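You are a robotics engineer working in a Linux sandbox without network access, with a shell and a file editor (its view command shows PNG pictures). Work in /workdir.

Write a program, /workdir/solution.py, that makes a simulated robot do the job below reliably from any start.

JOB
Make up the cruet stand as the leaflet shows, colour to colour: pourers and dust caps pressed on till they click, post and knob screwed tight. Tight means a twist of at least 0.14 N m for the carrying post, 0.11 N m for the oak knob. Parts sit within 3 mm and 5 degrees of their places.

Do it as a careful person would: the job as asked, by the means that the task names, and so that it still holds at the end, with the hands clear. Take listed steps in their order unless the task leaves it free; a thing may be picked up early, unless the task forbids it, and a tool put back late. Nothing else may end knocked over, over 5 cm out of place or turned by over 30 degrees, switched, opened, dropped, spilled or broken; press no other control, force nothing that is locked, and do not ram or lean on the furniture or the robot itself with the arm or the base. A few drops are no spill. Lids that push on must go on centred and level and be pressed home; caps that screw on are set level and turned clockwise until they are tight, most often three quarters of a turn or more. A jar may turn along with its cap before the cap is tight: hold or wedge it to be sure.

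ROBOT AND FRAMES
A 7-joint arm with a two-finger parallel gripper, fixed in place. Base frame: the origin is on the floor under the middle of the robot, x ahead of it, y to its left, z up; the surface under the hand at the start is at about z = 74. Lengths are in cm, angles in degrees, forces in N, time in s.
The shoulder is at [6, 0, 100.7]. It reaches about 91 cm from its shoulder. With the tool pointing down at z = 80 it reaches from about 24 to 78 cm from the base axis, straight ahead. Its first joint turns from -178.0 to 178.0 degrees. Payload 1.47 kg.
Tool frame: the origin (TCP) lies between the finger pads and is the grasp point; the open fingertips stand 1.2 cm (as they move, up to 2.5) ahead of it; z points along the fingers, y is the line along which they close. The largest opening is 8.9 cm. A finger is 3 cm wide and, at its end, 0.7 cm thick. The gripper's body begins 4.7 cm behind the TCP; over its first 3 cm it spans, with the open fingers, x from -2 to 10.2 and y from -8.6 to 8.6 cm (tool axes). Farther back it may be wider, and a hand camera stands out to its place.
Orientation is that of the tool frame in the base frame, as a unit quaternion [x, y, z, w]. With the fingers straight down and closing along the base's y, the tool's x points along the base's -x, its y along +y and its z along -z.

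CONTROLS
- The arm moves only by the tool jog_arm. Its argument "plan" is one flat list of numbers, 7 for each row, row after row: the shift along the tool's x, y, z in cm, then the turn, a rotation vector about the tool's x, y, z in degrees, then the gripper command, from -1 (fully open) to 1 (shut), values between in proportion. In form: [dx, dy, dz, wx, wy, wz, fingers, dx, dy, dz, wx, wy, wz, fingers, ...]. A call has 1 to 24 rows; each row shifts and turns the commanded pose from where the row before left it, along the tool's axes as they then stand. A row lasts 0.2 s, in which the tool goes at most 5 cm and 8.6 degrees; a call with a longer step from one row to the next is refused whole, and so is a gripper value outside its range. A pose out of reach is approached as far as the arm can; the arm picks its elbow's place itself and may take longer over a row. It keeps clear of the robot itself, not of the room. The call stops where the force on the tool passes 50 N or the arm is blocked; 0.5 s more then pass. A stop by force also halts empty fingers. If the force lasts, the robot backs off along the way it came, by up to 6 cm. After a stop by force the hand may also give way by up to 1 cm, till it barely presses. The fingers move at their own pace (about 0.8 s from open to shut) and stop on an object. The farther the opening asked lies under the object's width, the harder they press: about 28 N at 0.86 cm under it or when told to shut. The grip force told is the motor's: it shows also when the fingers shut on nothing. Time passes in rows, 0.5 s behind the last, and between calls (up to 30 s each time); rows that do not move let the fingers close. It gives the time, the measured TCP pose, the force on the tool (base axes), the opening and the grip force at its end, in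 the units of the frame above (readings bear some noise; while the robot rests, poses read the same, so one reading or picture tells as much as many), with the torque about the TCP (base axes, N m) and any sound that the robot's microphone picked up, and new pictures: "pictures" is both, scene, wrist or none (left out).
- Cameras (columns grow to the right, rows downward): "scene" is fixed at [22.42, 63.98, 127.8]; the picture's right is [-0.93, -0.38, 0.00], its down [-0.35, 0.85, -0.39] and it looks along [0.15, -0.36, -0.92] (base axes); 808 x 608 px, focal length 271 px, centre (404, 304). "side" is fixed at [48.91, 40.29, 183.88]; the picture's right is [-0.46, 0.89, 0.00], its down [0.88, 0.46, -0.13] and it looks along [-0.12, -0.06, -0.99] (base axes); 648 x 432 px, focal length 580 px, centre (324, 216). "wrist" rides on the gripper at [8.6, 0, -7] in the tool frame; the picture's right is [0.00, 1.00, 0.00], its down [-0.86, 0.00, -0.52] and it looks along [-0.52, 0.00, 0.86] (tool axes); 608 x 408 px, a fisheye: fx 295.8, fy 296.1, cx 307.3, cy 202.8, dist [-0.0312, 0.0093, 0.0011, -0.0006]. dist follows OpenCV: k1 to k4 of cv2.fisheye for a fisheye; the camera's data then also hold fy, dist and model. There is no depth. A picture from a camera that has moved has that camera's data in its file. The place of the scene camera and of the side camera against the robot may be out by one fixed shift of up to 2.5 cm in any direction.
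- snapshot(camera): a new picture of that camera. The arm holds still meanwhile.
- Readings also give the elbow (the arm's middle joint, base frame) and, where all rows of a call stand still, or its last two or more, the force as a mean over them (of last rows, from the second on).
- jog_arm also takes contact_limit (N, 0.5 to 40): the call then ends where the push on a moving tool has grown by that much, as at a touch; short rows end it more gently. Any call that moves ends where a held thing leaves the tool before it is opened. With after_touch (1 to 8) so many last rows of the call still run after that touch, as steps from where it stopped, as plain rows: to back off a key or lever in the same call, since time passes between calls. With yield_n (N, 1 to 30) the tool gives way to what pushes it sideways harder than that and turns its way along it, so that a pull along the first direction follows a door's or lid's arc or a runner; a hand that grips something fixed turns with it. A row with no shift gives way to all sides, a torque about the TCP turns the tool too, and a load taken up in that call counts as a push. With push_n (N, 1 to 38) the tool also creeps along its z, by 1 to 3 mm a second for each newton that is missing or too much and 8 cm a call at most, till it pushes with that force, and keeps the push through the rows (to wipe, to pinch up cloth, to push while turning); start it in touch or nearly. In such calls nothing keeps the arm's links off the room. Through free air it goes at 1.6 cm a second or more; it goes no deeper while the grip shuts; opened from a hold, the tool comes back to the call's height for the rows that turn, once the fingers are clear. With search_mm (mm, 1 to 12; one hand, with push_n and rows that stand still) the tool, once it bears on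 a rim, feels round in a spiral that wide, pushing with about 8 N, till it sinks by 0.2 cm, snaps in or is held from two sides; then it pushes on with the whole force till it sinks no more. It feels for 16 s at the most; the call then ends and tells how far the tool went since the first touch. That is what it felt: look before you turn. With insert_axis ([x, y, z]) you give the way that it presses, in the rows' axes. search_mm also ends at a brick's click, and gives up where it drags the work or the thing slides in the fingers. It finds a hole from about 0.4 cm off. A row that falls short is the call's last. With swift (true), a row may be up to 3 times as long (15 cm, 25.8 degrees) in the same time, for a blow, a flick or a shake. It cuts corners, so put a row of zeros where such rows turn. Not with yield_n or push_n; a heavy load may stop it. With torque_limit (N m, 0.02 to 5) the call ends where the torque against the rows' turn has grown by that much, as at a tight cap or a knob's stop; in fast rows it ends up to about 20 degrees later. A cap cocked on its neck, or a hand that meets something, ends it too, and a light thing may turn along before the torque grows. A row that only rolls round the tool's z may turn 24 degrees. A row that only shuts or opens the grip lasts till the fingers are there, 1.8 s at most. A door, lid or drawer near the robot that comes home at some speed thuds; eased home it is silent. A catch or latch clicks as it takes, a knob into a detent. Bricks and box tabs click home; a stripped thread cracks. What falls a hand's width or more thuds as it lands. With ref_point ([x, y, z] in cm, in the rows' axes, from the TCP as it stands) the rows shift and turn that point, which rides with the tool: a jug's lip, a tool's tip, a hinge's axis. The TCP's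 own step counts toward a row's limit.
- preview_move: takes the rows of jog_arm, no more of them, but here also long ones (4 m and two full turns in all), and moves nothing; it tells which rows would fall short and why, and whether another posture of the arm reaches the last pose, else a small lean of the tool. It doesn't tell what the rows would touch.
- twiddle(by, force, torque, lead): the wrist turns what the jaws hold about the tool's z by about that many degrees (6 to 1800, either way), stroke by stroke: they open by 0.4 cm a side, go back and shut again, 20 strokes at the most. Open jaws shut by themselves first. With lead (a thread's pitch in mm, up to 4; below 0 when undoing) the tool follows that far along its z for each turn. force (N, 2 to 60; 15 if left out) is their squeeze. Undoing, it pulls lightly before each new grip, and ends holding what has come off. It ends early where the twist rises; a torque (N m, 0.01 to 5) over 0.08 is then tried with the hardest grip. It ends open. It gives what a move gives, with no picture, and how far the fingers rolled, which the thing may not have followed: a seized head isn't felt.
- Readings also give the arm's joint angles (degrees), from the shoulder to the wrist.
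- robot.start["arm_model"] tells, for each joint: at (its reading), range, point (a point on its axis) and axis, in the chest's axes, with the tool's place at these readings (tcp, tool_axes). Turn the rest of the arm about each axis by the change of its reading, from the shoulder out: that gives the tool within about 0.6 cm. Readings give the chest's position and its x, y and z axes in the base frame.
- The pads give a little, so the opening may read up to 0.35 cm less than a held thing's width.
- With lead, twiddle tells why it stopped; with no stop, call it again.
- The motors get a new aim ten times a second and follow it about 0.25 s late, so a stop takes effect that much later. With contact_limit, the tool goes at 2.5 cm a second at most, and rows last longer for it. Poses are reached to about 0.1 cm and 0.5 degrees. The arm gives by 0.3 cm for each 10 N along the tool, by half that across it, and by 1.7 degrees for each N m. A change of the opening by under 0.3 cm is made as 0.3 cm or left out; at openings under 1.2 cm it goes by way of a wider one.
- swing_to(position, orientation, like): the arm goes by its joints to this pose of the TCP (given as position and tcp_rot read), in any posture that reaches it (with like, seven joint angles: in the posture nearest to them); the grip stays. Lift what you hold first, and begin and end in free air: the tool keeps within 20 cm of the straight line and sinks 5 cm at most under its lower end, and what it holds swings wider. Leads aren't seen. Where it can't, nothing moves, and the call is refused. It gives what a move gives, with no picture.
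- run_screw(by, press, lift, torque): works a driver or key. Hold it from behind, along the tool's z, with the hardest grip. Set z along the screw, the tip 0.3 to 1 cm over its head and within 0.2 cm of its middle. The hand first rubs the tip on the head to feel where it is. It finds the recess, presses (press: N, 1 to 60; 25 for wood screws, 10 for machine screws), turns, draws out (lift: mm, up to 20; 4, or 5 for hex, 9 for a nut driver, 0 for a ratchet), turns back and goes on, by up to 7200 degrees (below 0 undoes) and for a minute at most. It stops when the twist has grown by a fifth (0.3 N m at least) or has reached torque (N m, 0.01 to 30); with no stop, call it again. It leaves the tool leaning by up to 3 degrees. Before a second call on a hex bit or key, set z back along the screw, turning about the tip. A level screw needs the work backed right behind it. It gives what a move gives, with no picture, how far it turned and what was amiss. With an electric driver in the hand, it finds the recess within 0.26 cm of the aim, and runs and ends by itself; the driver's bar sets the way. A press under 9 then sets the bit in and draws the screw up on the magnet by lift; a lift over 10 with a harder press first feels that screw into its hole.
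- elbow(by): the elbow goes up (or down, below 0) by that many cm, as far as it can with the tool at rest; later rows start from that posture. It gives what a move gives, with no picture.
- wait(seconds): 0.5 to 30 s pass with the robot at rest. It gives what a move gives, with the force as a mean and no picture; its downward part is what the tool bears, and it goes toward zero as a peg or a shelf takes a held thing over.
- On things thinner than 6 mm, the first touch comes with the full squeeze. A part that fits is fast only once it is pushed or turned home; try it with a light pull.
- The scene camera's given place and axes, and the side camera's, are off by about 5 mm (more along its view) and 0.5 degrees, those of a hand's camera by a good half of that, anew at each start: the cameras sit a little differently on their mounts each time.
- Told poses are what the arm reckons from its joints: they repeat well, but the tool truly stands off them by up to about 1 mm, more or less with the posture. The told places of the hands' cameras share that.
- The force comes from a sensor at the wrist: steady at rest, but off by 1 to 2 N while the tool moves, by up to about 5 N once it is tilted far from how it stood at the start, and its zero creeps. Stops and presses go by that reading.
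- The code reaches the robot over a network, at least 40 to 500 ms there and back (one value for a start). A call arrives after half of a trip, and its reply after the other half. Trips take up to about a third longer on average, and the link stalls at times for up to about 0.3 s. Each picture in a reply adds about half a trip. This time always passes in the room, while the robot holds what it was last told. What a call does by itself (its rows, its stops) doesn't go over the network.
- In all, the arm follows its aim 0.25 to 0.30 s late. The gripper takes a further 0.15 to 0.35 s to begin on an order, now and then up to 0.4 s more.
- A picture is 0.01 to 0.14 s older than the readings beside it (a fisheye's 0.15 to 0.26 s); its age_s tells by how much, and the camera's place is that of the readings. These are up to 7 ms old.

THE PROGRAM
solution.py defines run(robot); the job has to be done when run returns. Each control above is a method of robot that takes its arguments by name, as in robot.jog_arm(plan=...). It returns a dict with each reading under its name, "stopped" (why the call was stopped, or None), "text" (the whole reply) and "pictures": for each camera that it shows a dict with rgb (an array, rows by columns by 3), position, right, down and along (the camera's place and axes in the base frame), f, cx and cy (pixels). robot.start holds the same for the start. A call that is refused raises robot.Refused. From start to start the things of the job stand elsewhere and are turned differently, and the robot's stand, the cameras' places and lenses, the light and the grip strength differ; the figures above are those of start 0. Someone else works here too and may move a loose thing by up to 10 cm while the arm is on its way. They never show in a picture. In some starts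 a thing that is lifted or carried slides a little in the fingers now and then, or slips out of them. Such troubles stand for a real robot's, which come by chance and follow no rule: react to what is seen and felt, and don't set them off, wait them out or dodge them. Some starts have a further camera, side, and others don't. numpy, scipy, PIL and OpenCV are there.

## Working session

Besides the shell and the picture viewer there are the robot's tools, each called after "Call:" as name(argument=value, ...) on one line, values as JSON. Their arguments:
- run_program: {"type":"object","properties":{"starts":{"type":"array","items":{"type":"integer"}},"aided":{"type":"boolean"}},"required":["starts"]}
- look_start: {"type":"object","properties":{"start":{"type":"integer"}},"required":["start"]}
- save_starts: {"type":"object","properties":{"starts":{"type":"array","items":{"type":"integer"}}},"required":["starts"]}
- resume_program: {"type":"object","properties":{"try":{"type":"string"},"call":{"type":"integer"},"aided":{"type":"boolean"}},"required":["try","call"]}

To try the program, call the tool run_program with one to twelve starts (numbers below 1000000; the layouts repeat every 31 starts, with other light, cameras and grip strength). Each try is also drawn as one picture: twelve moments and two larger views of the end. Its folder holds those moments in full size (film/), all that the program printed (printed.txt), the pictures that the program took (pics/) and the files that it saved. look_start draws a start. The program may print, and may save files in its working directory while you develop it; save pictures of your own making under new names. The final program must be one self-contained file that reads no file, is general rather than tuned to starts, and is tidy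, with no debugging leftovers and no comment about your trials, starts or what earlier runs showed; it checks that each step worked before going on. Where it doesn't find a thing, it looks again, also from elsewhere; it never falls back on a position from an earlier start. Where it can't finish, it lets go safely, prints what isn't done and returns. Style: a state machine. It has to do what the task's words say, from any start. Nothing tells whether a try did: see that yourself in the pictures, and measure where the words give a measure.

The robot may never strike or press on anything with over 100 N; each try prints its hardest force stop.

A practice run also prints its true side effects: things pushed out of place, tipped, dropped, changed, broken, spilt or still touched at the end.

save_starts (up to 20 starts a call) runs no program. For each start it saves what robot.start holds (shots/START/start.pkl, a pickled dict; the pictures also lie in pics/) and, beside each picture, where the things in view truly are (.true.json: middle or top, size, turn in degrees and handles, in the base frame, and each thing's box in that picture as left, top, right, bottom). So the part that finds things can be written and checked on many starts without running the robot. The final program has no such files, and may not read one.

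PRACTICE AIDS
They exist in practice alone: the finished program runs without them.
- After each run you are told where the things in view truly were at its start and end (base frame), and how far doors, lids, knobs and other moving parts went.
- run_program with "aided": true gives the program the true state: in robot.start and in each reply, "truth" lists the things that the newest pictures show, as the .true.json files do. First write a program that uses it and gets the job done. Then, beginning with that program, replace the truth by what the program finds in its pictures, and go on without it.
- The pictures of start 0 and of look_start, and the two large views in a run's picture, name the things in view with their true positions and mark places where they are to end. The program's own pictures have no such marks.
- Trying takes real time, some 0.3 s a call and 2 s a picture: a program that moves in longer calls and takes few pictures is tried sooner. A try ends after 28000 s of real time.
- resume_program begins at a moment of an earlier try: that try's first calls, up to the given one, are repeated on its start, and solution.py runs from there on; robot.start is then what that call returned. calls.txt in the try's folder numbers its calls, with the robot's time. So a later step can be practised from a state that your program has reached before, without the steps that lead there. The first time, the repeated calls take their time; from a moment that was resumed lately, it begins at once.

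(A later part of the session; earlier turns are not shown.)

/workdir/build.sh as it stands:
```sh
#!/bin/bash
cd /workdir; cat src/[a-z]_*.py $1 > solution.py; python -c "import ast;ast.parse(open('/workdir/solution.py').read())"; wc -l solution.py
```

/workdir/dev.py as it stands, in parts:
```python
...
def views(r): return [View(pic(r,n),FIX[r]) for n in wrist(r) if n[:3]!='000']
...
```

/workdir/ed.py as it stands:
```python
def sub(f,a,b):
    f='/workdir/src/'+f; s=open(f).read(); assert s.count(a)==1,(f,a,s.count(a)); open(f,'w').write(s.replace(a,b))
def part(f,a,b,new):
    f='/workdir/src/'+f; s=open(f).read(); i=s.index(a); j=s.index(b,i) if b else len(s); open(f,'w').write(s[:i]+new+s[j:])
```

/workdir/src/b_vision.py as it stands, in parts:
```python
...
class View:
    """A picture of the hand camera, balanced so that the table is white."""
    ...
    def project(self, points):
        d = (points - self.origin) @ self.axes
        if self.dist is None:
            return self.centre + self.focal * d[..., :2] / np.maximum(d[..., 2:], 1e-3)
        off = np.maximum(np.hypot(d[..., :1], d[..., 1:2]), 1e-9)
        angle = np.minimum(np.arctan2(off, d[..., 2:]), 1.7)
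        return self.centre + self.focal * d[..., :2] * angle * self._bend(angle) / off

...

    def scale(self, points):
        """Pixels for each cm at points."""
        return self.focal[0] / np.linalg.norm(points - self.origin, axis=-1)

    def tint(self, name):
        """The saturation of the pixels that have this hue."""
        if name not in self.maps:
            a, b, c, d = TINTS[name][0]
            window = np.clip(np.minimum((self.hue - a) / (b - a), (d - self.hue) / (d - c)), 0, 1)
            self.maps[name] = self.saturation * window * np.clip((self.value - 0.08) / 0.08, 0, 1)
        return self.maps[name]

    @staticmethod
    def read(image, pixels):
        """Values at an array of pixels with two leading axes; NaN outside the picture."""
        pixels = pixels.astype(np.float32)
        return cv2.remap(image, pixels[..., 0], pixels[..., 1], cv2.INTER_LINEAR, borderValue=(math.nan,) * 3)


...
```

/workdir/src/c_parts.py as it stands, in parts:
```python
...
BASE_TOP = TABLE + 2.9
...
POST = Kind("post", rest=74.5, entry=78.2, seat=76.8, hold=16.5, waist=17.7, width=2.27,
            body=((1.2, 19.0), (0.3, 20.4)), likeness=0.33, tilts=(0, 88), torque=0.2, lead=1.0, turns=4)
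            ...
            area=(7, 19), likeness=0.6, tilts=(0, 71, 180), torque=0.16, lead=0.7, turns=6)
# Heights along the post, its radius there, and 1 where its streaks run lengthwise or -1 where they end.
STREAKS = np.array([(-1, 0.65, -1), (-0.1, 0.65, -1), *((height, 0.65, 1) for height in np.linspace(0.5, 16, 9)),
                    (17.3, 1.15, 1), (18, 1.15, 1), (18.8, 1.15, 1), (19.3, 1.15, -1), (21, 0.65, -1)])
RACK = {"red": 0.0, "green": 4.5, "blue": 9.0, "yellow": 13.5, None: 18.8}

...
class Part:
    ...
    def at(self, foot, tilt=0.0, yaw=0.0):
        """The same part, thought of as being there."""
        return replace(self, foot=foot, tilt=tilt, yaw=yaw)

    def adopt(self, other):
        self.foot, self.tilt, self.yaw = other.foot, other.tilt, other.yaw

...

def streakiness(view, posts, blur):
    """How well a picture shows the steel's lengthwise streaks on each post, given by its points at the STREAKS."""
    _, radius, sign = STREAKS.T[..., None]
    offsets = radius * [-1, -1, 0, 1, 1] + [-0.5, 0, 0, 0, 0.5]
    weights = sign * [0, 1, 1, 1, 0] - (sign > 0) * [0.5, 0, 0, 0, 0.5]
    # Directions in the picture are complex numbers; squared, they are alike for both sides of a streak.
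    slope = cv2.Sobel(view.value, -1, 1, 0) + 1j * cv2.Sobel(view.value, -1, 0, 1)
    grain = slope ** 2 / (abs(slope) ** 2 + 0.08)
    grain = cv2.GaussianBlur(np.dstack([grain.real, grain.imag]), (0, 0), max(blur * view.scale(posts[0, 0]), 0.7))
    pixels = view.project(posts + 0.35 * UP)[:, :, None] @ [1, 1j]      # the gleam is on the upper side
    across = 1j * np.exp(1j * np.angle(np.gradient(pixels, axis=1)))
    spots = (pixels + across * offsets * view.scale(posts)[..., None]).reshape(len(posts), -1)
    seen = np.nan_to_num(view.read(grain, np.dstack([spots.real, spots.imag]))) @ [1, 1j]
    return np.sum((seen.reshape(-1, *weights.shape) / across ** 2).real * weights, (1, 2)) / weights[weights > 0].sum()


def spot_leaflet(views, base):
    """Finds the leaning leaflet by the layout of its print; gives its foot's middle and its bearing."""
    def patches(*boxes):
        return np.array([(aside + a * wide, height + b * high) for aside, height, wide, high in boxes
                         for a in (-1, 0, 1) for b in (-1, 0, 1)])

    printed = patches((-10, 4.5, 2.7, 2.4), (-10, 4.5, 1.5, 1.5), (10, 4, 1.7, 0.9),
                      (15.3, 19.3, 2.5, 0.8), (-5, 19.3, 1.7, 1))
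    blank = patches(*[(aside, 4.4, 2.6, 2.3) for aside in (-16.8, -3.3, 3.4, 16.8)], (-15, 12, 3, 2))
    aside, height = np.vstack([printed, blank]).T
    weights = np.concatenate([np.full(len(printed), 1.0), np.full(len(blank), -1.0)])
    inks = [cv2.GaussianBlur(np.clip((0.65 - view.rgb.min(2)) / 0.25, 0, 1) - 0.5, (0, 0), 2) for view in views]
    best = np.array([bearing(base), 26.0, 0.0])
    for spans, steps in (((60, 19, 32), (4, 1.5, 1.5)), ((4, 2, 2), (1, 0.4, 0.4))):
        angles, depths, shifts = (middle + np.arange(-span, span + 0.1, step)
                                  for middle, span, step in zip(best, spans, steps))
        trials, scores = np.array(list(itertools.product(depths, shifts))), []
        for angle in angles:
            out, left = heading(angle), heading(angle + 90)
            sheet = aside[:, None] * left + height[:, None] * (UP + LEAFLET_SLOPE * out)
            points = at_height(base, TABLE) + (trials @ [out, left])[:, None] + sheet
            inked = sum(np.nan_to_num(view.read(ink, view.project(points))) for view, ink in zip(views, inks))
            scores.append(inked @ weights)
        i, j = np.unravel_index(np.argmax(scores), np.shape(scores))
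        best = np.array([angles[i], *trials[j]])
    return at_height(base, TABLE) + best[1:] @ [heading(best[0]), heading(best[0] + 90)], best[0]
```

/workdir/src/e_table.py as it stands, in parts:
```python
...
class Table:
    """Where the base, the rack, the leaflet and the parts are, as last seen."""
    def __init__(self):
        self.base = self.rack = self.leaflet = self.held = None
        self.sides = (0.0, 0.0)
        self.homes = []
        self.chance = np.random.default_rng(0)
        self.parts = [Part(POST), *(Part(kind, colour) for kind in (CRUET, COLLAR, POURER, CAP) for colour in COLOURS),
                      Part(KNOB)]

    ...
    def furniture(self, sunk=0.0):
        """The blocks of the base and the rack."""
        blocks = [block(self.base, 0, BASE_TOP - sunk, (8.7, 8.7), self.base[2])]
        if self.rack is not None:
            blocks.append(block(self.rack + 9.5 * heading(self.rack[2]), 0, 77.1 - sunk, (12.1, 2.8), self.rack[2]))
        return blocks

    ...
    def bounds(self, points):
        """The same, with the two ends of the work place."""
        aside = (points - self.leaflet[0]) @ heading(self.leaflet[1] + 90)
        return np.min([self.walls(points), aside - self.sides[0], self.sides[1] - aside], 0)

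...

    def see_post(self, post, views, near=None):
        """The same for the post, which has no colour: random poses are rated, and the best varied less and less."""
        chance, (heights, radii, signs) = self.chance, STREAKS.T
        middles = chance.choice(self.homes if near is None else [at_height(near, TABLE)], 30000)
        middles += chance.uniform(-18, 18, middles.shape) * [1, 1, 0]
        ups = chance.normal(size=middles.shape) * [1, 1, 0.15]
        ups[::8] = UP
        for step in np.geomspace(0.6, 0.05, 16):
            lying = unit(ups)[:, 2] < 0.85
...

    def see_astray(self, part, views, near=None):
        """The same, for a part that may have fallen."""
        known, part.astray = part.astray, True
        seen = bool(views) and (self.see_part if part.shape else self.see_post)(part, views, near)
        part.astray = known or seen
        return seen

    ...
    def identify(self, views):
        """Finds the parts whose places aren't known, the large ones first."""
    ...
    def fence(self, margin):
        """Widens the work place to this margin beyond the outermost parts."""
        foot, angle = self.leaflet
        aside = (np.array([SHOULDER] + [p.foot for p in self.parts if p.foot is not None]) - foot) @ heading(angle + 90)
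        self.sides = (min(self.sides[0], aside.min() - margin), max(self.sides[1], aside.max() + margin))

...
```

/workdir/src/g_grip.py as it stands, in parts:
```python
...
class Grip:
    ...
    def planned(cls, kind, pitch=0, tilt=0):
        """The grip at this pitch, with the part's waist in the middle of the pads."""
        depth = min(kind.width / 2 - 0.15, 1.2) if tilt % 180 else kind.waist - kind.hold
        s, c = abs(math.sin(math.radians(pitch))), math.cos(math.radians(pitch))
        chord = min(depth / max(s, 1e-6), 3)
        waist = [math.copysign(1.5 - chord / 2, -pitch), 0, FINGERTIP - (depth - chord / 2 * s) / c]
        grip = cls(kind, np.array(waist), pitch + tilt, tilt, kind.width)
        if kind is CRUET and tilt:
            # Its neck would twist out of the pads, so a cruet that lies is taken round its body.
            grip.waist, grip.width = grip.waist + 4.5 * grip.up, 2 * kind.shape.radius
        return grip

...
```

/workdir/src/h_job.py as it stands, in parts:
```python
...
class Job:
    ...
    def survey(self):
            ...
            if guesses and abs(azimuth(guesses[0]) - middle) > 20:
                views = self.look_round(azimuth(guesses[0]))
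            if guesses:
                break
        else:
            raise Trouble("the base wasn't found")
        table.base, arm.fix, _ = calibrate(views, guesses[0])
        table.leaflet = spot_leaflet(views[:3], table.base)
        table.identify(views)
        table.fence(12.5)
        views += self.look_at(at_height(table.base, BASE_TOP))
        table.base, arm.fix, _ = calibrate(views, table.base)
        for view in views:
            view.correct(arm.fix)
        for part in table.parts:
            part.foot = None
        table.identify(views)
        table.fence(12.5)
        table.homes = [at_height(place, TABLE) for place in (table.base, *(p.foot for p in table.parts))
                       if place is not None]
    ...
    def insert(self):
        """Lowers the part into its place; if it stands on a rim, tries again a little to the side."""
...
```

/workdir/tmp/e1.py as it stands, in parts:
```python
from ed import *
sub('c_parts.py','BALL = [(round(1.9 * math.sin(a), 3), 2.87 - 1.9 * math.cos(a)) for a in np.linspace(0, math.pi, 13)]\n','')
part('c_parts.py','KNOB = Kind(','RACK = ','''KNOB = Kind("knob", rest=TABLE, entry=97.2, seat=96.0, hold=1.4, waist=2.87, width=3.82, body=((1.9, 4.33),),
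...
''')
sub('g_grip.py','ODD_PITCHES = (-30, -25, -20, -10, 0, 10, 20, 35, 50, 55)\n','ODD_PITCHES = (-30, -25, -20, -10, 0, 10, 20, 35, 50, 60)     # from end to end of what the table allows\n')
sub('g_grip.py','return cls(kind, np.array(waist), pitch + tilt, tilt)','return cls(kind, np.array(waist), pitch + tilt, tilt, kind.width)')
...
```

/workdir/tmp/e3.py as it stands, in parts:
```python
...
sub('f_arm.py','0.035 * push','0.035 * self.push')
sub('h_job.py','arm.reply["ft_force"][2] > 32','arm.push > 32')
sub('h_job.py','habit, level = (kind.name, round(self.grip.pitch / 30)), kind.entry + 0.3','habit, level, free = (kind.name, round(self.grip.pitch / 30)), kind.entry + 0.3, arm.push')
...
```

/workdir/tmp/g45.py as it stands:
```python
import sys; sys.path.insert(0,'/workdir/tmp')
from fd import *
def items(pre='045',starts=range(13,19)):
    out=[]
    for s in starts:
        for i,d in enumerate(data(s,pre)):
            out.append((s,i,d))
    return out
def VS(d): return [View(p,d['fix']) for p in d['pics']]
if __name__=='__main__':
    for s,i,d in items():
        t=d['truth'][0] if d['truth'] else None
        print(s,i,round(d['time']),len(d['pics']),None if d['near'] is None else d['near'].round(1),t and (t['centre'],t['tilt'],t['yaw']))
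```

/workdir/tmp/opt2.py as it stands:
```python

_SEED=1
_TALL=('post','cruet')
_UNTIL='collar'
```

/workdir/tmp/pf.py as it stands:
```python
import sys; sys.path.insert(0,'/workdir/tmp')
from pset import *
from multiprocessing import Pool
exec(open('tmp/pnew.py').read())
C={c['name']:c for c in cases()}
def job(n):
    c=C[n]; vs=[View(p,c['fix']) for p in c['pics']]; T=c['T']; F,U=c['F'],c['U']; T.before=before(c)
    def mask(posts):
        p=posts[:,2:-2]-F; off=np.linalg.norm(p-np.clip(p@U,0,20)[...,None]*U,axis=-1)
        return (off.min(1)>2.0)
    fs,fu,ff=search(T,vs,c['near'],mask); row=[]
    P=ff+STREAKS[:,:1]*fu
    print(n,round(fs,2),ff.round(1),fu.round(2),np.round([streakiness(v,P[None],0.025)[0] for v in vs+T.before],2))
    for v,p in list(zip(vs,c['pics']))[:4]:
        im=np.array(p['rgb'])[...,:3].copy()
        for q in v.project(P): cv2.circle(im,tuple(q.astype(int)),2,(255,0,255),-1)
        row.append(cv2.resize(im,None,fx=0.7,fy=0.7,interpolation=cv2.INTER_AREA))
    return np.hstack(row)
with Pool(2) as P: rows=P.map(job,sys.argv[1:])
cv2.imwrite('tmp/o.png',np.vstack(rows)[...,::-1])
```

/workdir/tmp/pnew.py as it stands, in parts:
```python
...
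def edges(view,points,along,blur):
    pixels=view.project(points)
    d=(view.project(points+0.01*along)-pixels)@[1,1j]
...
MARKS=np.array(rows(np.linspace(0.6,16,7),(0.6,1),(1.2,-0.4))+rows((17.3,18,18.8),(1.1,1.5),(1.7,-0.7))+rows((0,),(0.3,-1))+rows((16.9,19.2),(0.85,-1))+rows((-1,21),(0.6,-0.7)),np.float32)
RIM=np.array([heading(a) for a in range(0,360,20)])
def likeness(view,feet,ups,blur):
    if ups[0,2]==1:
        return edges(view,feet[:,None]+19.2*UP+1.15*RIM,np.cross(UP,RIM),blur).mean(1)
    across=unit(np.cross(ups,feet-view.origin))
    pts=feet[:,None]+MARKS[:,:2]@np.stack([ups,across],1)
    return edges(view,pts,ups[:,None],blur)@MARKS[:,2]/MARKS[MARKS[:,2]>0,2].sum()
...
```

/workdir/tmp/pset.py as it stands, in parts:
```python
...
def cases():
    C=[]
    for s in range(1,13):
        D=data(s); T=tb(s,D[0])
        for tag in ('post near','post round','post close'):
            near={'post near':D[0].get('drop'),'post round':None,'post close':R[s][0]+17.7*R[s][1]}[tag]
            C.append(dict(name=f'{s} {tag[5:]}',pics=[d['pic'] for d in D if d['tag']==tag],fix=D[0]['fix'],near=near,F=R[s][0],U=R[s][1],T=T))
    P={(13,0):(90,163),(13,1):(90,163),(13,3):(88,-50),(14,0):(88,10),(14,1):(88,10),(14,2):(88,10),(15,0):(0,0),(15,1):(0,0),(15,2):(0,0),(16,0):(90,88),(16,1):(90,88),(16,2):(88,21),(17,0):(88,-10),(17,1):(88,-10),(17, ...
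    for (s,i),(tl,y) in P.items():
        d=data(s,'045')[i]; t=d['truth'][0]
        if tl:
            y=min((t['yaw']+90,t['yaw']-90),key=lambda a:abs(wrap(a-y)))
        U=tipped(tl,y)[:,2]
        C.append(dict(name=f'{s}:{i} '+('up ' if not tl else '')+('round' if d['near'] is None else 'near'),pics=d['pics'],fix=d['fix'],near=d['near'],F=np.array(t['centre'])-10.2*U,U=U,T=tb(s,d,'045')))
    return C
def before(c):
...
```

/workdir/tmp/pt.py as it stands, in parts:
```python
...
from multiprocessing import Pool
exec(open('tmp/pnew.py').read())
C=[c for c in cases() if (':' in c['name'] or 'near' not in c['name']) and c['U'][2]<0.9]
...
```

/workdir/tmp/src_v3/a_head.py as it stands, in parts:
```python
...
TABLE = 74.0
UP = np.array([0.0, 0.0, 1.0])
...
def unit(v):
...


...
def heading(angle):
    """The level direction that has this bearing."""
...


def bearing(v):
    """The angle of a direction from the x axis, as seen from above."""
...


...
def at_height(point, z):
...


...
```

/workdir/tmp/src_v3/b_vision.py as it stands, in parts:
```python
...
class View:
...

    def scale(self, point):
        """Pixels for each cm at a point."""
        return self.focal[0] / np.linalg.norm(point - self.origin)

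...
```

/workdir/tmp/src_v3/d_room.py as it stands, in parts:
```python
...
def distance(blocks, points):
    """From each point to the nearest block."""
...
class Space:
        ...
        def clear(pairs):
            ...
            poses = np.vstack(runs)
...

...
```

```bash
cd /workdir && sed -i 's/(13,3):(88,-50)/(13,3):(88,130)/' tmp/pset.py && time ./p tmp/pe.py
```

```text
1 round        sc 0.63 false 0.13U [-0.1  -0.12  0.33] ang 0.4 12s
1 close        sc 0.69 false 0.18  [-0.03 -0.12  0.27] ang 0.1 11s
2 round        sc 0.57 false 0.17  [-0.25  0.03  0.02] ang 4.0 14s
2 close        sc 0.80 false 0.23  [-0.34  0.03  0.13] ang 0.1 8s
3 round        sc 0.51 false 0.21U [ 0.32 -0.14  0.04] ang 0.6 7s
3 close        sc 0.58 false 0.17  [-0.14 -0.14  0.05] ang 1.0 6s
4 round        sc 0.53 false 0.28  [-0.29 -0.25  0.34] ang 1.2 12s
4 close        sc 0.65 false 0.18  [-0.08 -0.18  0.18] ang 0.7 10s
5 round        sc 0.55 false 0.38  [-0.03  0.06  0.08] ang 0.9 14s
5 close        sc 0.52 false 0.26  [-0.05 -0.07 -0.02] ang 1.6 7s
6 round        sc 0.66 false 0.39  [-0.18 -0.15  0.46] ang 0.7 7s
6 close        sc 0.68 false 0.34  [-0.02 -0.14  0.01] ang 1.5 6s
7 round        sc 0.41 false 0.30  [-0.15 -0.09  0.72] ang 2.5 7s BAD
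7 close        sc 0.61 false 0.16  [-0.14  0.08 -0.01] ang 0.9 6s
8 round        sc 0.61 false 0.12U [-0.26  0.11  0.13] ang 0.4 7s
8 close        sc 0.66 false 0.28  [-0.2   0.18  0.21] ang 0.6 7s
9 round        sc 0.47 false 0.26U [ 0.03 -0.28 -0.11] ang 1.3 9s
9 close        sc 0.71 false 0.25  [-0.24 -0.17 -0.16] ang 1.7 9s
10 round       sc 0.57 false 0.31  [-0.12  0.05  0.08] ang 0.6 7s
10 close       sc 0.60 false 0.39  [-0.11 -0.03  0.29] ang 0.0 6s
11 round       sc 0.49 false 0.24  [-0.2  -0.19  0.21] ang 0.8 7s
11 close       sc 0.68 false 0.20  [-0.18 -0.17  0.18] ang 0.8 6s
12 round       sc 0.31 false 0.13U [-0.03  0.06  0.08] ang 0.3 9s
12 close       sc 0.67 false 0.39  [-0.    0.09 -0.02] ang 1.7 9s
13:0 near      sc 0.49 false 0.39U [-0.2   0.14  0.33] ang 0.9 6s
13:1 near      sc 0.58 false 0.19  [-0.23  0.05 -0.05] ang 1.5 6s
13:3 near      sc 0.54 false 0.27  [-0.47 -0.09  0.09] ang 0.7 6s
14:0 near      sc 0.66 false 0.42  [-0.18  0.05  0.39] ang 0.9 6s
14:1 round     sc 0.57 false 0.46  [0.03 0.08 0.4 ] ang 0.8 7s
14:2 round     sc 0.52 false 0.29U [-0.29 -0.    0.81] ang 2.3 7s BAD
15:0 up near   sc 0.52 false 0.38U [ 0.13 -0.09  0.  ] ang 0.0 6s
15:1 up round  sc 0.30 false 0.24  [ 0.04 -0.02  0.  ] ang 0.0 7s
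15:2 up round  sc 0.21 false 0.21U [-42.3   15.61   0.  ] ang 0.0 7s BAD
16:0 near      sc 0.60 false 0.31U [-0.28  0.05  0.05] ang 0.2 6s
16:1 near      sc 0.66 false 0.28U [-0.51 -0.03  0.19] ang 0.4 6s
16:2 near      sc 0.54 false 0.19  [-0.4  -0.16  0.25] ang 0.2 6s
17:0 near      sc 0.59 false 0.51U [-0.08  0.19  0.36] ang 1.0 5s
17:1 round     sc 0.60 false 0.41  [-0.18  0.15  0.56] ang 1.5 7s
17:2 near      sc 0.56 false 0.20  [-0.3   0.13  0.32] ang 0.8 7s
18:0 up near   sc 0.39 false 0.36U [-13.51  -2.08   0.68] ang 0.0 7s BAD
18:1 up round  sc 0.19 false 0.17U [0.06 0.22 0.  ] ang 0.0 8s
18:2 up round  sc 0.31 false 0.31U [-39.34 -14.91   0.  ] ang 0.0 8s BAD
ok 37 42 true [0.19 0.3  0.31 0.47] false [0.41 0.42 0.46 0.51]
real	6m24.925s
user	11m13.902s
sys	0m3.253s
```

```bash
cd /workdir && sed -i 's/    P=ff+STREAKS\[:,:1\]\*fu/    P=ff+STREAKS[:,:1]*fu if fu[2]<1 else ff+19.2*UP+1.15*RIM/; s/streakiness(v,P\[None\],0.025)\[0\]/likeness(v,ff[None],fu[None],0.025)[0]/' tmp/pf.py && ./p tmp/pf.py '17:0 near' '18:0 up near' '14:1 round' '13:0 near'
```

```text
17:0 near 0.51 [11.7 56.5 74.5] [0. 0. 1.] [ 0.2   0.78  0.72  0.45 -0.03  0.1  -0.01  0.    0.08  0.01]
13:0 near 0.39 [ 6.7 60.7 74. ] [0. 0. 1.] [ 0.49  0.3   0.41  0.35 -0.19  0.08 -0.09  0.   -0.18 -0.  ]
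18:0 up near 0.36 [23.5 47.9 74.3] [0. 0. 1.] [ 0.03  0.02  0.75  0.64  0.01 -0.   -0.11  0.09  0.01  0.  ]
14:1 round 0.46 [26.1 54.8 76.9] [0.99 0.16 0.01] [ 0.63  0.29  0.38  0.7   0.7   0.03  0.   -0.01 -0.   -0.    0.   -0.  ]
```

View /workdir/tmp/o.png

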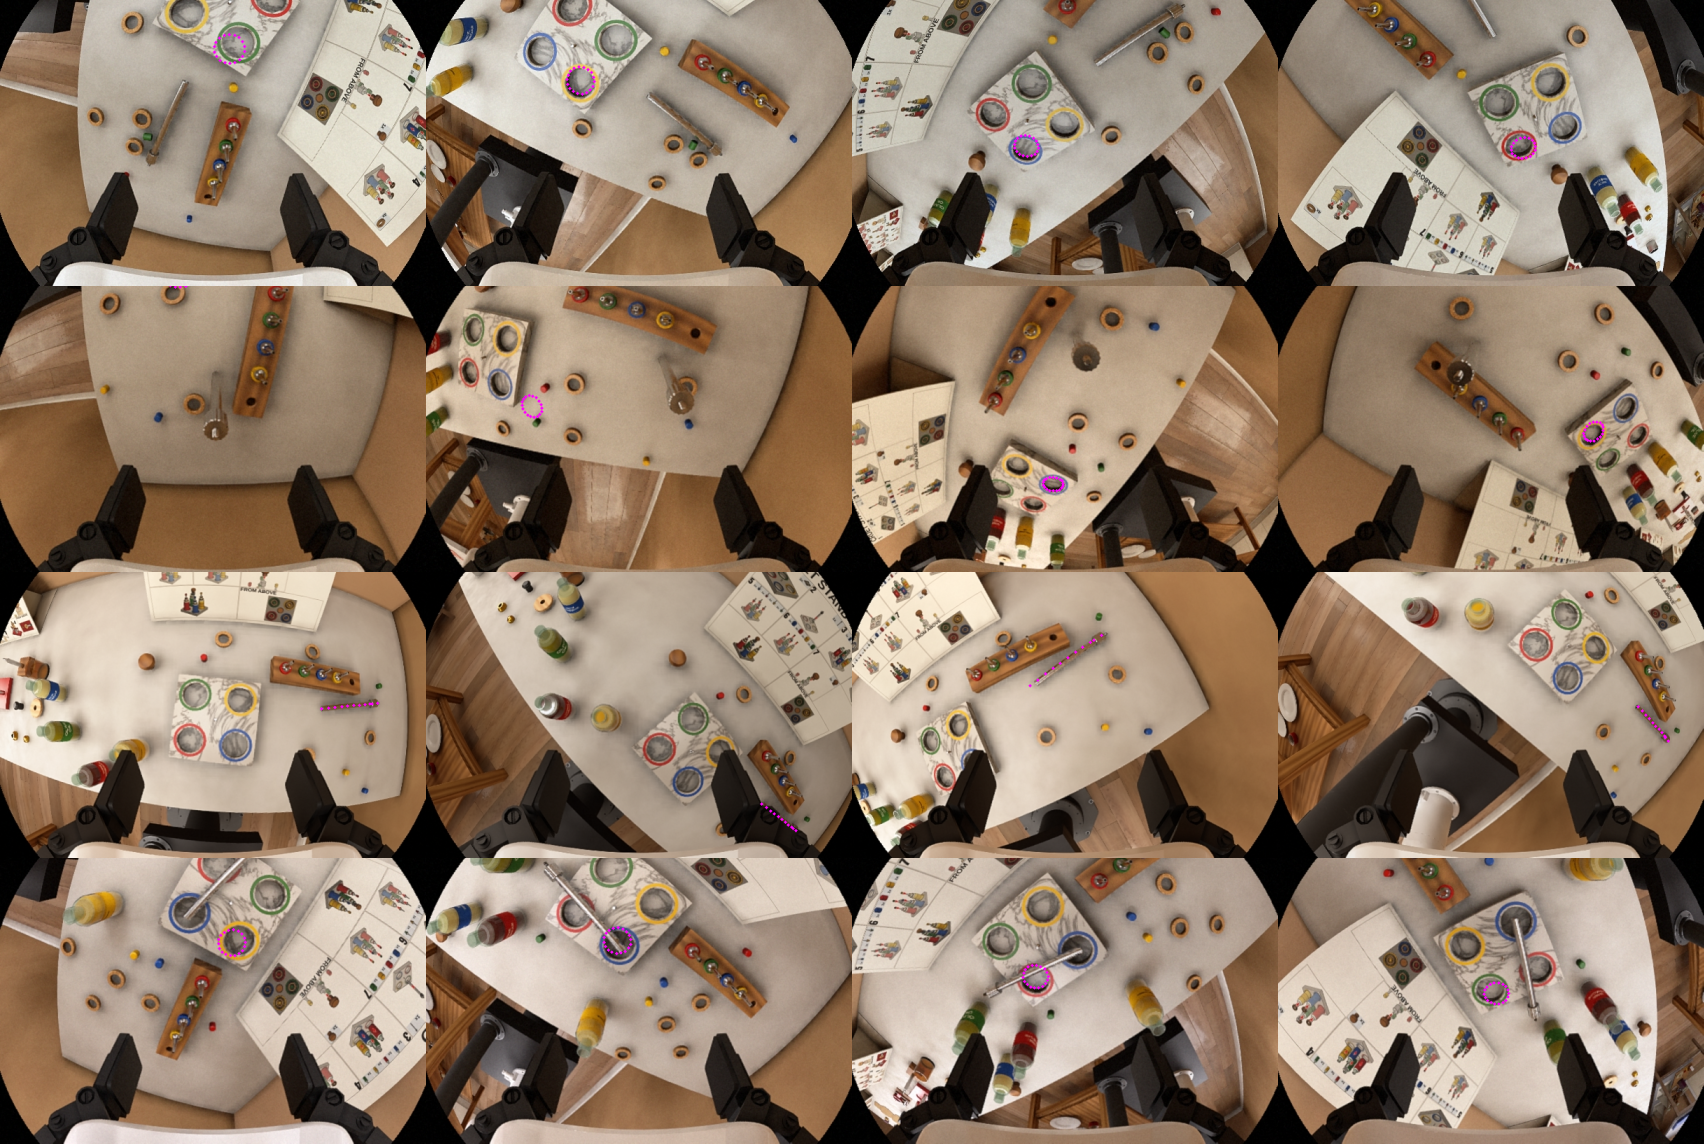

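```bash
cd /workdir && cat > tmp/pu.py <<'E'
import sys; sys.path.insert(0,'/workdir/tmp')
from pset import *
exec(open('tmp/pnew.py').read())
rows_=[]
for c in cases():
    if c['U'][2]<1 or c['name'][3]=='2': continue
    vs=[View(p,c['fix']) for p in c['pics']]; F=c['F']; print(c['name'])
    for h in (18.8,19.0,19.2,19.4):
        print(h,np.round([np.mean([edges(v,(F+h*UP+r*RIM)[None],np.cross(UP,RIM),0.03).mean() for v in vs]) for r in (0.3,0.5,0.7,0.9,1.0,1.1,1.2,1.3,1.5,1.7)],2))
    row=[]
    for v in vs[:4]:
        q=v.project(F+19*UP); k=200/(7*v.scale(F+19*UP))
        row.append(cv2.warpAffine(np.clip(v.rgb*200,0,255).astype(np.uint8),np.array([[k,0,100-k*q[0]],[0,k,100-k*q[1]]]),(200,200),flags=cv2.INTER_CUBIC))
    rows_.append(np.hstack(row))
cv2.imwrite('tmp/o.png',np.vstack(rows_)[...,::-1])
E
./p tmp/pu.py
```

```text
15:0 up near
18.8 [ 0.13 -0.06  0.01  0.21  0.3   0.46  0.47  0.35  0.09  0.01]
19.0 [ 0.29 -0.01 -0.03  0.28  0.4   0.53  0.48  0.29  0.02 -0.  ]
19.2 [ 0.35  0.05 -0.01  0.3   0.54  0.57  0.38  0.2  -0.   -0.01]
19.4 [ 0.3   0.14  0.04  0.35  0.56  0.55  0.29  0.12  0.01 -0.02]
15:1 up round
18.8 [ 0.08  0.02 -0.01  0.07  0.13  0.19  0.22  0.21  0.08  0.01]
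19.0 [ 0.07 -0.02 -0.    0.15  0.22  0.26  0.28  0.24  0.07 -0.  ]
19.2 [ 0.08 -0.04 -0.01  0.21  0.28  0.29  0.27  0.22  0.06  0.01]
19.4 [ 0.04 -0.05  0.    0.2   0.25  0.27  0.24  0.18  0.06  0.03]
18:0 up near
18.8 [ 0.21  0.03  0.04  0.22  0.36  0.44  0.47  0.31 -0.02 -0.06]
19.0 [ 0.31  0.07  0.03  0.31  0.47  0.51  0.42  0.26 -0.05 -0.04]
19.2 [ 0.28  0.16  0.07  0.38  0.54  0.5   0.33  0.17 -0.02 -0.03]
19.4 [ 0.22  0.2   0.12  0.39  0.47  0.36  0.24  0.12  0.02 -0.04]
18:1 up round
18.8 [0.09 0.03 0.04 0.06 0.07 0.11 0.13 0.12 0.04 0.01]
19.0 [0.08 0.01 0.02 0.11 0.14 0.17 0.19 0.16 0.06 0.02]
19.2 [ 0.06 -0.01  0.01  0.18  0.22  0.21  0.2   0.16  0.07  0.03]
19.4 [ 0.01 -0.03 -0.03  0.14  0.19  0.18  0.16  0.15  0.08  0.05]
```

View /workdir/tmp/o.png

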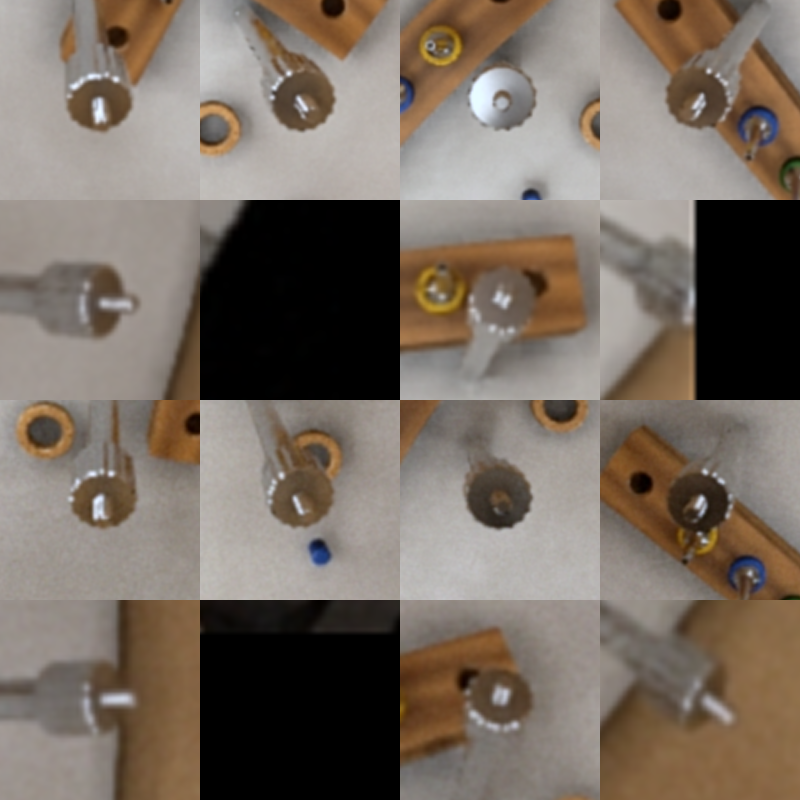

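```bash
cd /workdir && ./p - <<'E'
s=open('tmp/pnew.py').read()
a=s.index('def likeness'); b=s.index('HS=np')
s=s[:a]+'''RINGS=np.array([(0.3,0.5),(0.65,-0.5),(1.05,1),(1.5,-0.8)])
def likeness(view,feet,ups,blur):
    across=unit(np.cross(ups,feet-view.origin))
    pts=feet[:,None]+MARKS[:,:2]@np.stack([ups,across],1)
    s=edges(view,pts,ups[:,None],blur)@MARKS[:,2]/MARKS[MARKS[:,2]>0,2].sum()
    if ups[0,2]==1:
        return 0.5*s+0.8*sum(w*edges(view,feet[:,None]+19.2*UP+r*RIM,np.cross(UP,RIM),blur/2).mean(1) for r,w in RINGS)
    return s
'''+s[b:]
s=s.replace('range(0,360,20)','range(0,360,30)')
open('tmp/pnew.py','w').write(s)
E
time ./p tmp/pe.py ':'
```

```text
13:0 near      sc 0.49 false 0.29  [-0.2   0.14  0.33] ang 0.9 17s
13:1 near      sc 0.58 false 0.21U [-0.23  0.05 -0.05] ang 1.5 20s
13:3 near      sc 0.54 false 0.27  [-0.47 -0.09  0.09] ang 0.7 17s
14:0 near      sc 0.66 false 0.42  [-0.18  0.05  0.39] ang 0.9 18s
14:1 round     sc 0.57 false 0.46  [0.03 0.08 0.4 ] ang 0.8 27s
14:2 round     sc 0.52 false 0.15  [-0.29 -0.    0.81] ang 2.3 20s BAD
15:0 up near   sc 0.81 false 0.25  [ 0.09 -0.04  0.  ] ang 0.0 15s
15:1 up round  sc 0.45 false 0.24  [-0.01 -0.03  0.  ] ang 0.0 17s
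15:2 up round  sc 0.49 false 0.14  [ 0.04 -0.04  0.01] ang 0.0 18s
16:0 near      sc 0.60 false 0.22  [-0.28  0.05  0.05] ang 0.2 15s
16:1 near      sc 0.66 false 0.24  [-0.51 -0.03  0.19] ang 0.4 15s
16:2 near      sc 0.54 false 0.19  [-0.4  -0.16  0.25] ang 0.2 12s
17:0 near      sc 0.59 false 0.38  [-0.08  0.19  0.36] ang 1.0 15s
17:1 round     sc 0.60 false 0.41  [-0.18  0.15  0.56] ang 1.5 19s
17:2 near      sc 0.56 false 0.20  [-0.3   0.13  0.32] ang 0.8 10s
18:0 up near   sc 0.63 false 0.25  [0.02 0.06 0.  ] ang 0.0 16s
18:1 up round  sc 0.28 false 0.17U [-0.01  0.07  0.  ] ang 0.0 17s
18:2 up round  sc 0.21 false 0.18U [-0.16  0.11  0.3 ] ang 0.0 16s
ok 17 18 true [0.21 0.28 0.45 0.49] false [0.38 0.41 0.42 0.46]
real	5m29.917s
user	9m58.489s
sys	0m2.578s
```

```bash
cd /workdir && cat ed.py && cp -r src tmp/src_v4 && ./p - <<'E'
from ed import *
sub('b_vision.py','''    @staticmethod
    def read(image, pixels):''','''    def edges(self, points, along, blur):
        """From 1, where an edge runs through a point in the direction along, to -1 where one runs across."""
        # Directions in the picture are complex numbers; squared, they are alike for both sides of an edge.
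        if "grain" not in self.maps:
            red, _, blue = cv2.split(np.log(self.rgb + 0.15))
            slopes = np.array([cv2.Sobel(s, -1, 1, 0) + 1j * cv2.Sobel(s, -1, 0, 1) for s in (blue, 2 * (red - blue))])
            grain = -np.sum(slopes ** 2, 0) / (np.sum(abs(slopes) ** 2, 0) + 0.15)
            self.maps["grain"] = np.dstack([grain.real, grain.imag])
        grain = cv2.GaussianBlur(self.maps["grain"], (0, 0), np.clip(blur * self.scale(points[0, 0]), 0.7, 6))
        pixels = self.project(points)
        ways = unit(self.project(points + 0.01 * along) - pixels) @ [1, -1j]
        return np.real(np.nan_to_num(self.read(grain, pixels)) @ [1, 1j] * ways ** 2)

    @staticmethod
    def read(image, pixels):''')
sub('b_vision.py','''    def scale(self, points):
        """Pixels for each cm at points."""
        return self.focal[0] / np.linalg.norm(points - self.origin, axis=-1)''','''    def scale(self, point):
        """Pixels for each cm at a point."""
        return self.focal[0] / np.linalg.norm(point - self.origin)''')
part('c_parts.py','# Heights along the post, its radius','RACK = {','''# Marks with a weight for whether the post has an edge there: lengthwise (height, offset), and round its top (radius).
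POST_SIDES = np.array([(height, side * offset, weight / 23) for heights, offset, weight in (
    (np.linspace(0.6, 16, 7), 0.6, 1), (np.linspace(0.6, 16, 7), 1.2, -0.4), ((17.3, 18, 18.8), 1.1, 1.5),
    ((17.3, 18, 18.8), 1.7, -0.7), ((0,), 0.3, -1), ((16.9, 19.2), 0.85, -1), ((-1, 21), 0.6, -0.7))
    for height in heights for side in (1, -1)])
POST_RIMS = ((0.3, 0.4), (0.65, -0.4), (1.05, 0.8), (1.5, -0.65))
''')
part('c_parts.py','def streakiness','def spot_leaflet','''def shows_post(view, feet, ups, blur):
    """How well a picture shows the post in each of these poses, which are all upright or all lying."""
    axes = np.stack([ups, unit(np.cross(ups, feet - view.origin))], 1)
    sides = view.edges(feet[:, None] + POST_SIDES[:, :2] @ axes, ups[:, None], blur) @ POST_SIDES[:, 2]
    if ups[0, 2] < 1:
        return sides
    tops, ring = feet[:, None] + 19.2 * UP, np.array([heading(angle) for angle in range(0, 360, 30)])
    return sides / 2 + sum(weight * view.edges(tops + radius * ring, np.cross(UP, ring), blur / 2).mean(1)
                           for radius, weight in POST_RIMS)


''')
part('e_table.py','    def see_post(','    def see_astray','''    def refine_post(self, views, middles, ups, blur):
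        """Rates poses of the post and varies the best less and less; gives the last score, middle and axis."""
        lying, half = ups[0, 2] < 1, POST.length / 2
        heights, radii = np.array([*((h, 0.65) for h in range(0, 17, 2)), (17, 1.15), (19.2, 1.15)]).T
        while blur > 0.025:
            posts = middles[:, None] + (heights[:, None] - half) * ups[:, None]
            floors = np.where(distance(self.furniture(), posts * [1, 1, 0]) > 0, TABLE, BASE_TOP) + radii
            sunk = (floors if lying else TABLE) - posts[..., 2]
            middles = middles + np.maximum(sunk.max(1, keepdims=True), 0) * UP
            feet = middles - half * ups
            scores = sum(shows_post(view, feet, ups, blur) for view in views) / max(len(views), 3)
            if lying:
                # Edges that were there at the start belong to other things.
                scores -= np.mean([shows_post(view, feet, ups, blur) for view in self.first_views], 0).clip(0)
            scores *= (self.bounds(middles) > 1) & (np.minimum(middles, feet)[:, 2] < TABLE + 6)
            # Of poses that look alike, it rests in the lowest.
            ranks = np.argsort(0.003 / blur * middles[:, 2] - scores)
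            found = scores[ranks[0]], middles[ranks[0]], ups[ranks[0]]
            best = np.resize(ranks[:int(400 * blur)], 1000)
            shifts, slides, swings = self.chance.normal(size=(3, 1000, 3)) * np.linspace(0, blur, 1000)[:, None]
            middles = middles[best] + shifts * [2, 2, 4] + lying * 12 * slides[:, :1] * ups[best]
            ups = unit(ups[best] + lying * swings * [0.2, 0.2, 0.4])
            blur *= 0.8 if lying else 0.65
        return found

    def see_post(self, post, views, near=None):
        """Searches the pictures for the post, which has no colour, among random poses; tells whether it was seen."""
        middles = self.chance.choice(self.homes if near is None else [at_height(near, TABLE)], 20000)
        middles += self.chance.uniform(-18, 18, middles.shape) * [1, 1, 0]
        lying = self.refine_post(views, middles, unit(self.chance.normal(size=middles.shape) * [1, 1, 0.15]), 0.3)
        turned = self.refine_post(views, lying[1] + np.outer(range(-6, 7), lying[2]), np.tile(-lying[2], (13, 1)), 0.2)
        standing = self.refine_post(views, middles[::2], np.tile(UP, (10000, 1)), 0.3)
        score, middle, up = max(lying, turned, standing, key=lambda found: found[0])
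        if score > POST.likeness:
            post.adopt(post.at(middle - POST.length / 2 * up, math.degrees(math.acos(up[2])), bearing(up)))
        return score > POST.likeness

''')
sub('e_table.py','''        self.homes = []
''','''        self.homes, self.first_views = [], []
''')
sub('h_job.py','''        table.identify(views)
        table.fence(12.5)
        table.homes =''','''        table.identify(views)
        table.fence(12.5)
        table.first_views = views[:6]
        table.homes =''')
sub('g_grip.py','grip.waist + 4.5 * grip.up','grip.waist + 6.5 * grip.up')
sub('g_grip.py','# Its neck would twist out of the pads, so a cruet that lies is taken round its body.','# Its neck would twist out of the pads, so a cruet that lies is taken round its middle.')
E
cat > tmp/pe2.py <<'E'
import sys; sys.path.insert(0,'/workdir/tmp')
from pset import *
import dev,time
from multiprocessing import Pool
C=[c for c in cases() if ':' in c['name'] or 'near' not in c['name']]
rp=Table.refine_post; L=[]
def spy(self,*a):
    r=rp(self,*a); L.append(r[0]); return r
Table.refine_post=spy
def job(k):
    c=C[k]; vs=[View(p,c['fix']) for p in c['pics']]; T=c['T']; F,U=c['F'],c['U']; T.first_views=before(c); t0=time.process_time(); L.clear()
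    p=T.parts[0]; ok=T.see_post(p,vs,c['near']); dt=time.process_time()-t0
    a=unit(U*[1,1,0]) if U[2]<0.9 else np.array([1.,0,0]); A=np.array([a,np.cross(UP,a),UP])
    e=A@(p.waist-F-17.7*U) if ok else np.full(3,99)
    return f"{c['name']:14s} {np.round(L,2)} {e.round(2)} ang {np.degrees(np.arccos(min(p.up@U,1))):.1f} {dt:.0f}s"+(' BAD' if abs(e).max()>0.6 else '')
ks=[k for k,c in enumerate(C) if len(sys.argv)<2 or any(a in c['name'] for a in sys.argv[1:])]
with Pool(2) as P: print('\n'.join(P.map(job,ks)))
E
awk 'length>120' src/*.py; time ./p tmp/pe2.py
```

```text
def sub(f,a,b):
    f='/workdir/src/'+f; s=open(f).read(); assert s.count(a)==1,(f,a,s.count(a)); open(f,'w').write(s.replace(a,b))
def part(f,a,b,new):
    f='/workdir/src/'+f; s=open(f).read(); i=s.index(a); j=s.index(b,i) if b else len(s); open(f,'w').write(s[:i]+new+s[j:])
1 round        [0.62 0.37 0.19] [-0.05 -0.16  0.19] ang 0.1 11s
1 close        [0.69 0.47 0.2 ] [-0.07 -0.11  0.29] ang 0.4 10s
2 round        [0.75 0.51 0.16] [-0.31  0.07  0.39] ang 0.7 13s
2 close        [0.81 0.44 0.16] [-0.35  0.05  0.12] ang 0.1 10s
3 round        [0.5  0.37 0.14] [ 0.32 -0.14  0.04] ang 0.5 13s
3 close        [0.58 0.46 0.21] [-0.15 -0.13  0.05] ang 0.8 11s
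4 round        [0.53 0.37 0.17] [-0.29 -0.25  0.32] ang 1.1 11s
4 close        [0.64 0.37 0.05] [-0.07 -0.18  0.1 ] ang 0.9 10s
5 round        [0.54 0.37 0.15] [-0.08  0.08  0.07] ang 0.6 13s
5 close        [0.53 0.41 0.07] [-0.06  0.    0.19] ang 0.8 10s
6 round        [0.66 0.42 0.18] [-0.18 -0.16  0.47] ang 0.8 13s
6 close        [0.68 0.4  0.06] [-0.   -0.14 -0.02] ang 1.7 11s
7 round        [0.36 0.41 0.14] [ 0.02  0.35 -0.02] ang 1.6 13s
7 close        [0.61 0.42 0.07] [-0.12  0.08 -0.01] ang 0.7 11s
8 round        [0.6  0.32 0.17] [-0.27  0.12  0.05] ang 0.3 14s
8 close        [0.66 0.41 0.19] [-0.33  0.2   0.25] ang 0.6 11s
9 round        [0.47 0.39 0.16] [ 0.02 -0.29 -0.14] ang 1.4 14s
9 close        [0.71 0.46 0.21] [-0.22 -0.18 -0.22] ang 1.8 11s
10 round       [0.57 0.41 0.17] [-0.13  0.04  0.12] ang 0.5 13s
10 close       [0.6  0.41 0.06] [-0.13 -0.04  0.32] ang 0.1 11s
11 round       [0.49 0.37 0.17] [-0.22 -0.18  0.2 ] ang 0.7 14s
11 close       [0.68 0.42 0.06] [-0.22 -0.17  0.18] ang 0.6 11s
12 round       [0.31 0.28 0.16] [99 99 99] ang 88.2 14s BAD
12 close       [0.67 0.47 0.08] [-0.01  0.09 -0.  ] ang 1.5 11s
13:0 near      [0.48 0.46 0.28] [-0.11  0.13  0.25] ang 0.8 10s
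13:1 near      [0.58 0.39 0.23] [-0.23  0.05 -0.04] ang 1.4 11s
13:3 near      [0.54 0.41 0.1 ] [-0.51 -0.08  0.02] ang 1.0 11s
14:0 near      [0.66 0.47 0.27] [-0.2   0.06  0.41] ang 1.0 10s
14:1 round     [0.56 0.42 0.16] [-0.19  0.02  0.61] ang 1.7 12s BAD
14:2 round     [0.52 0.37 0.15] [-0.14 -0.    0.68] ang 1.9 13s BAD
15:0 up near   [0.23 0.26 0.8 ] [ 0.08 -0.04  0.  ] ang 0.0 11s
15:1 up round  [0.22 0.19 0.45] [-0.01 -0.03  0.  ] ang 0.0 13s
15:2 up round  [0.14 0.15 0.49] [ 0.04 -0.04  0.  ] ang 0.0 13s
16:0 near      [0.6  0.39 0.21] [-0.23  0.04  0.04] ang 0.2 10s
16:1 near      [0.66 0.44 0.23] [-0.52 -0.02  0.21] ang 0.4 10s
16:2 near      [0.53 0.36 0.07] [-0.37 -0.17  0.23] ang 0.2 10s
17:0 near      [0.59 0.45 0.27] [-0.08  0.19  0.33] ang 1.0 10s
17:1 round     [0.61 0.42 0.15] [-0.19  0.14  0.59] ang 1.6 13s
17:2 near      [0.55 0.36 0.07] [-0.29  0.14  0.28] ang 1.1 13s
18:0 up near   [0.17 0.23 0.69] [0.02 0.06 0.  ] ang 0.0 15s
18:1 up round  [0.15 0.09 0.34] [0.03 0.08 0.  ] ang 0.0 17s
18:2 up round  [0.14 0.12 0.22] [99 99 99] ang 0.0 18s BAD
real	6m58.510s
user	9m32.010s
sys	0m4.826s
```

```bash
cd /workdir && ./build.sh "dbg.py tmp/opt2.py tmp/hook_tall.py"
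```

```text
1912 solution.py
```

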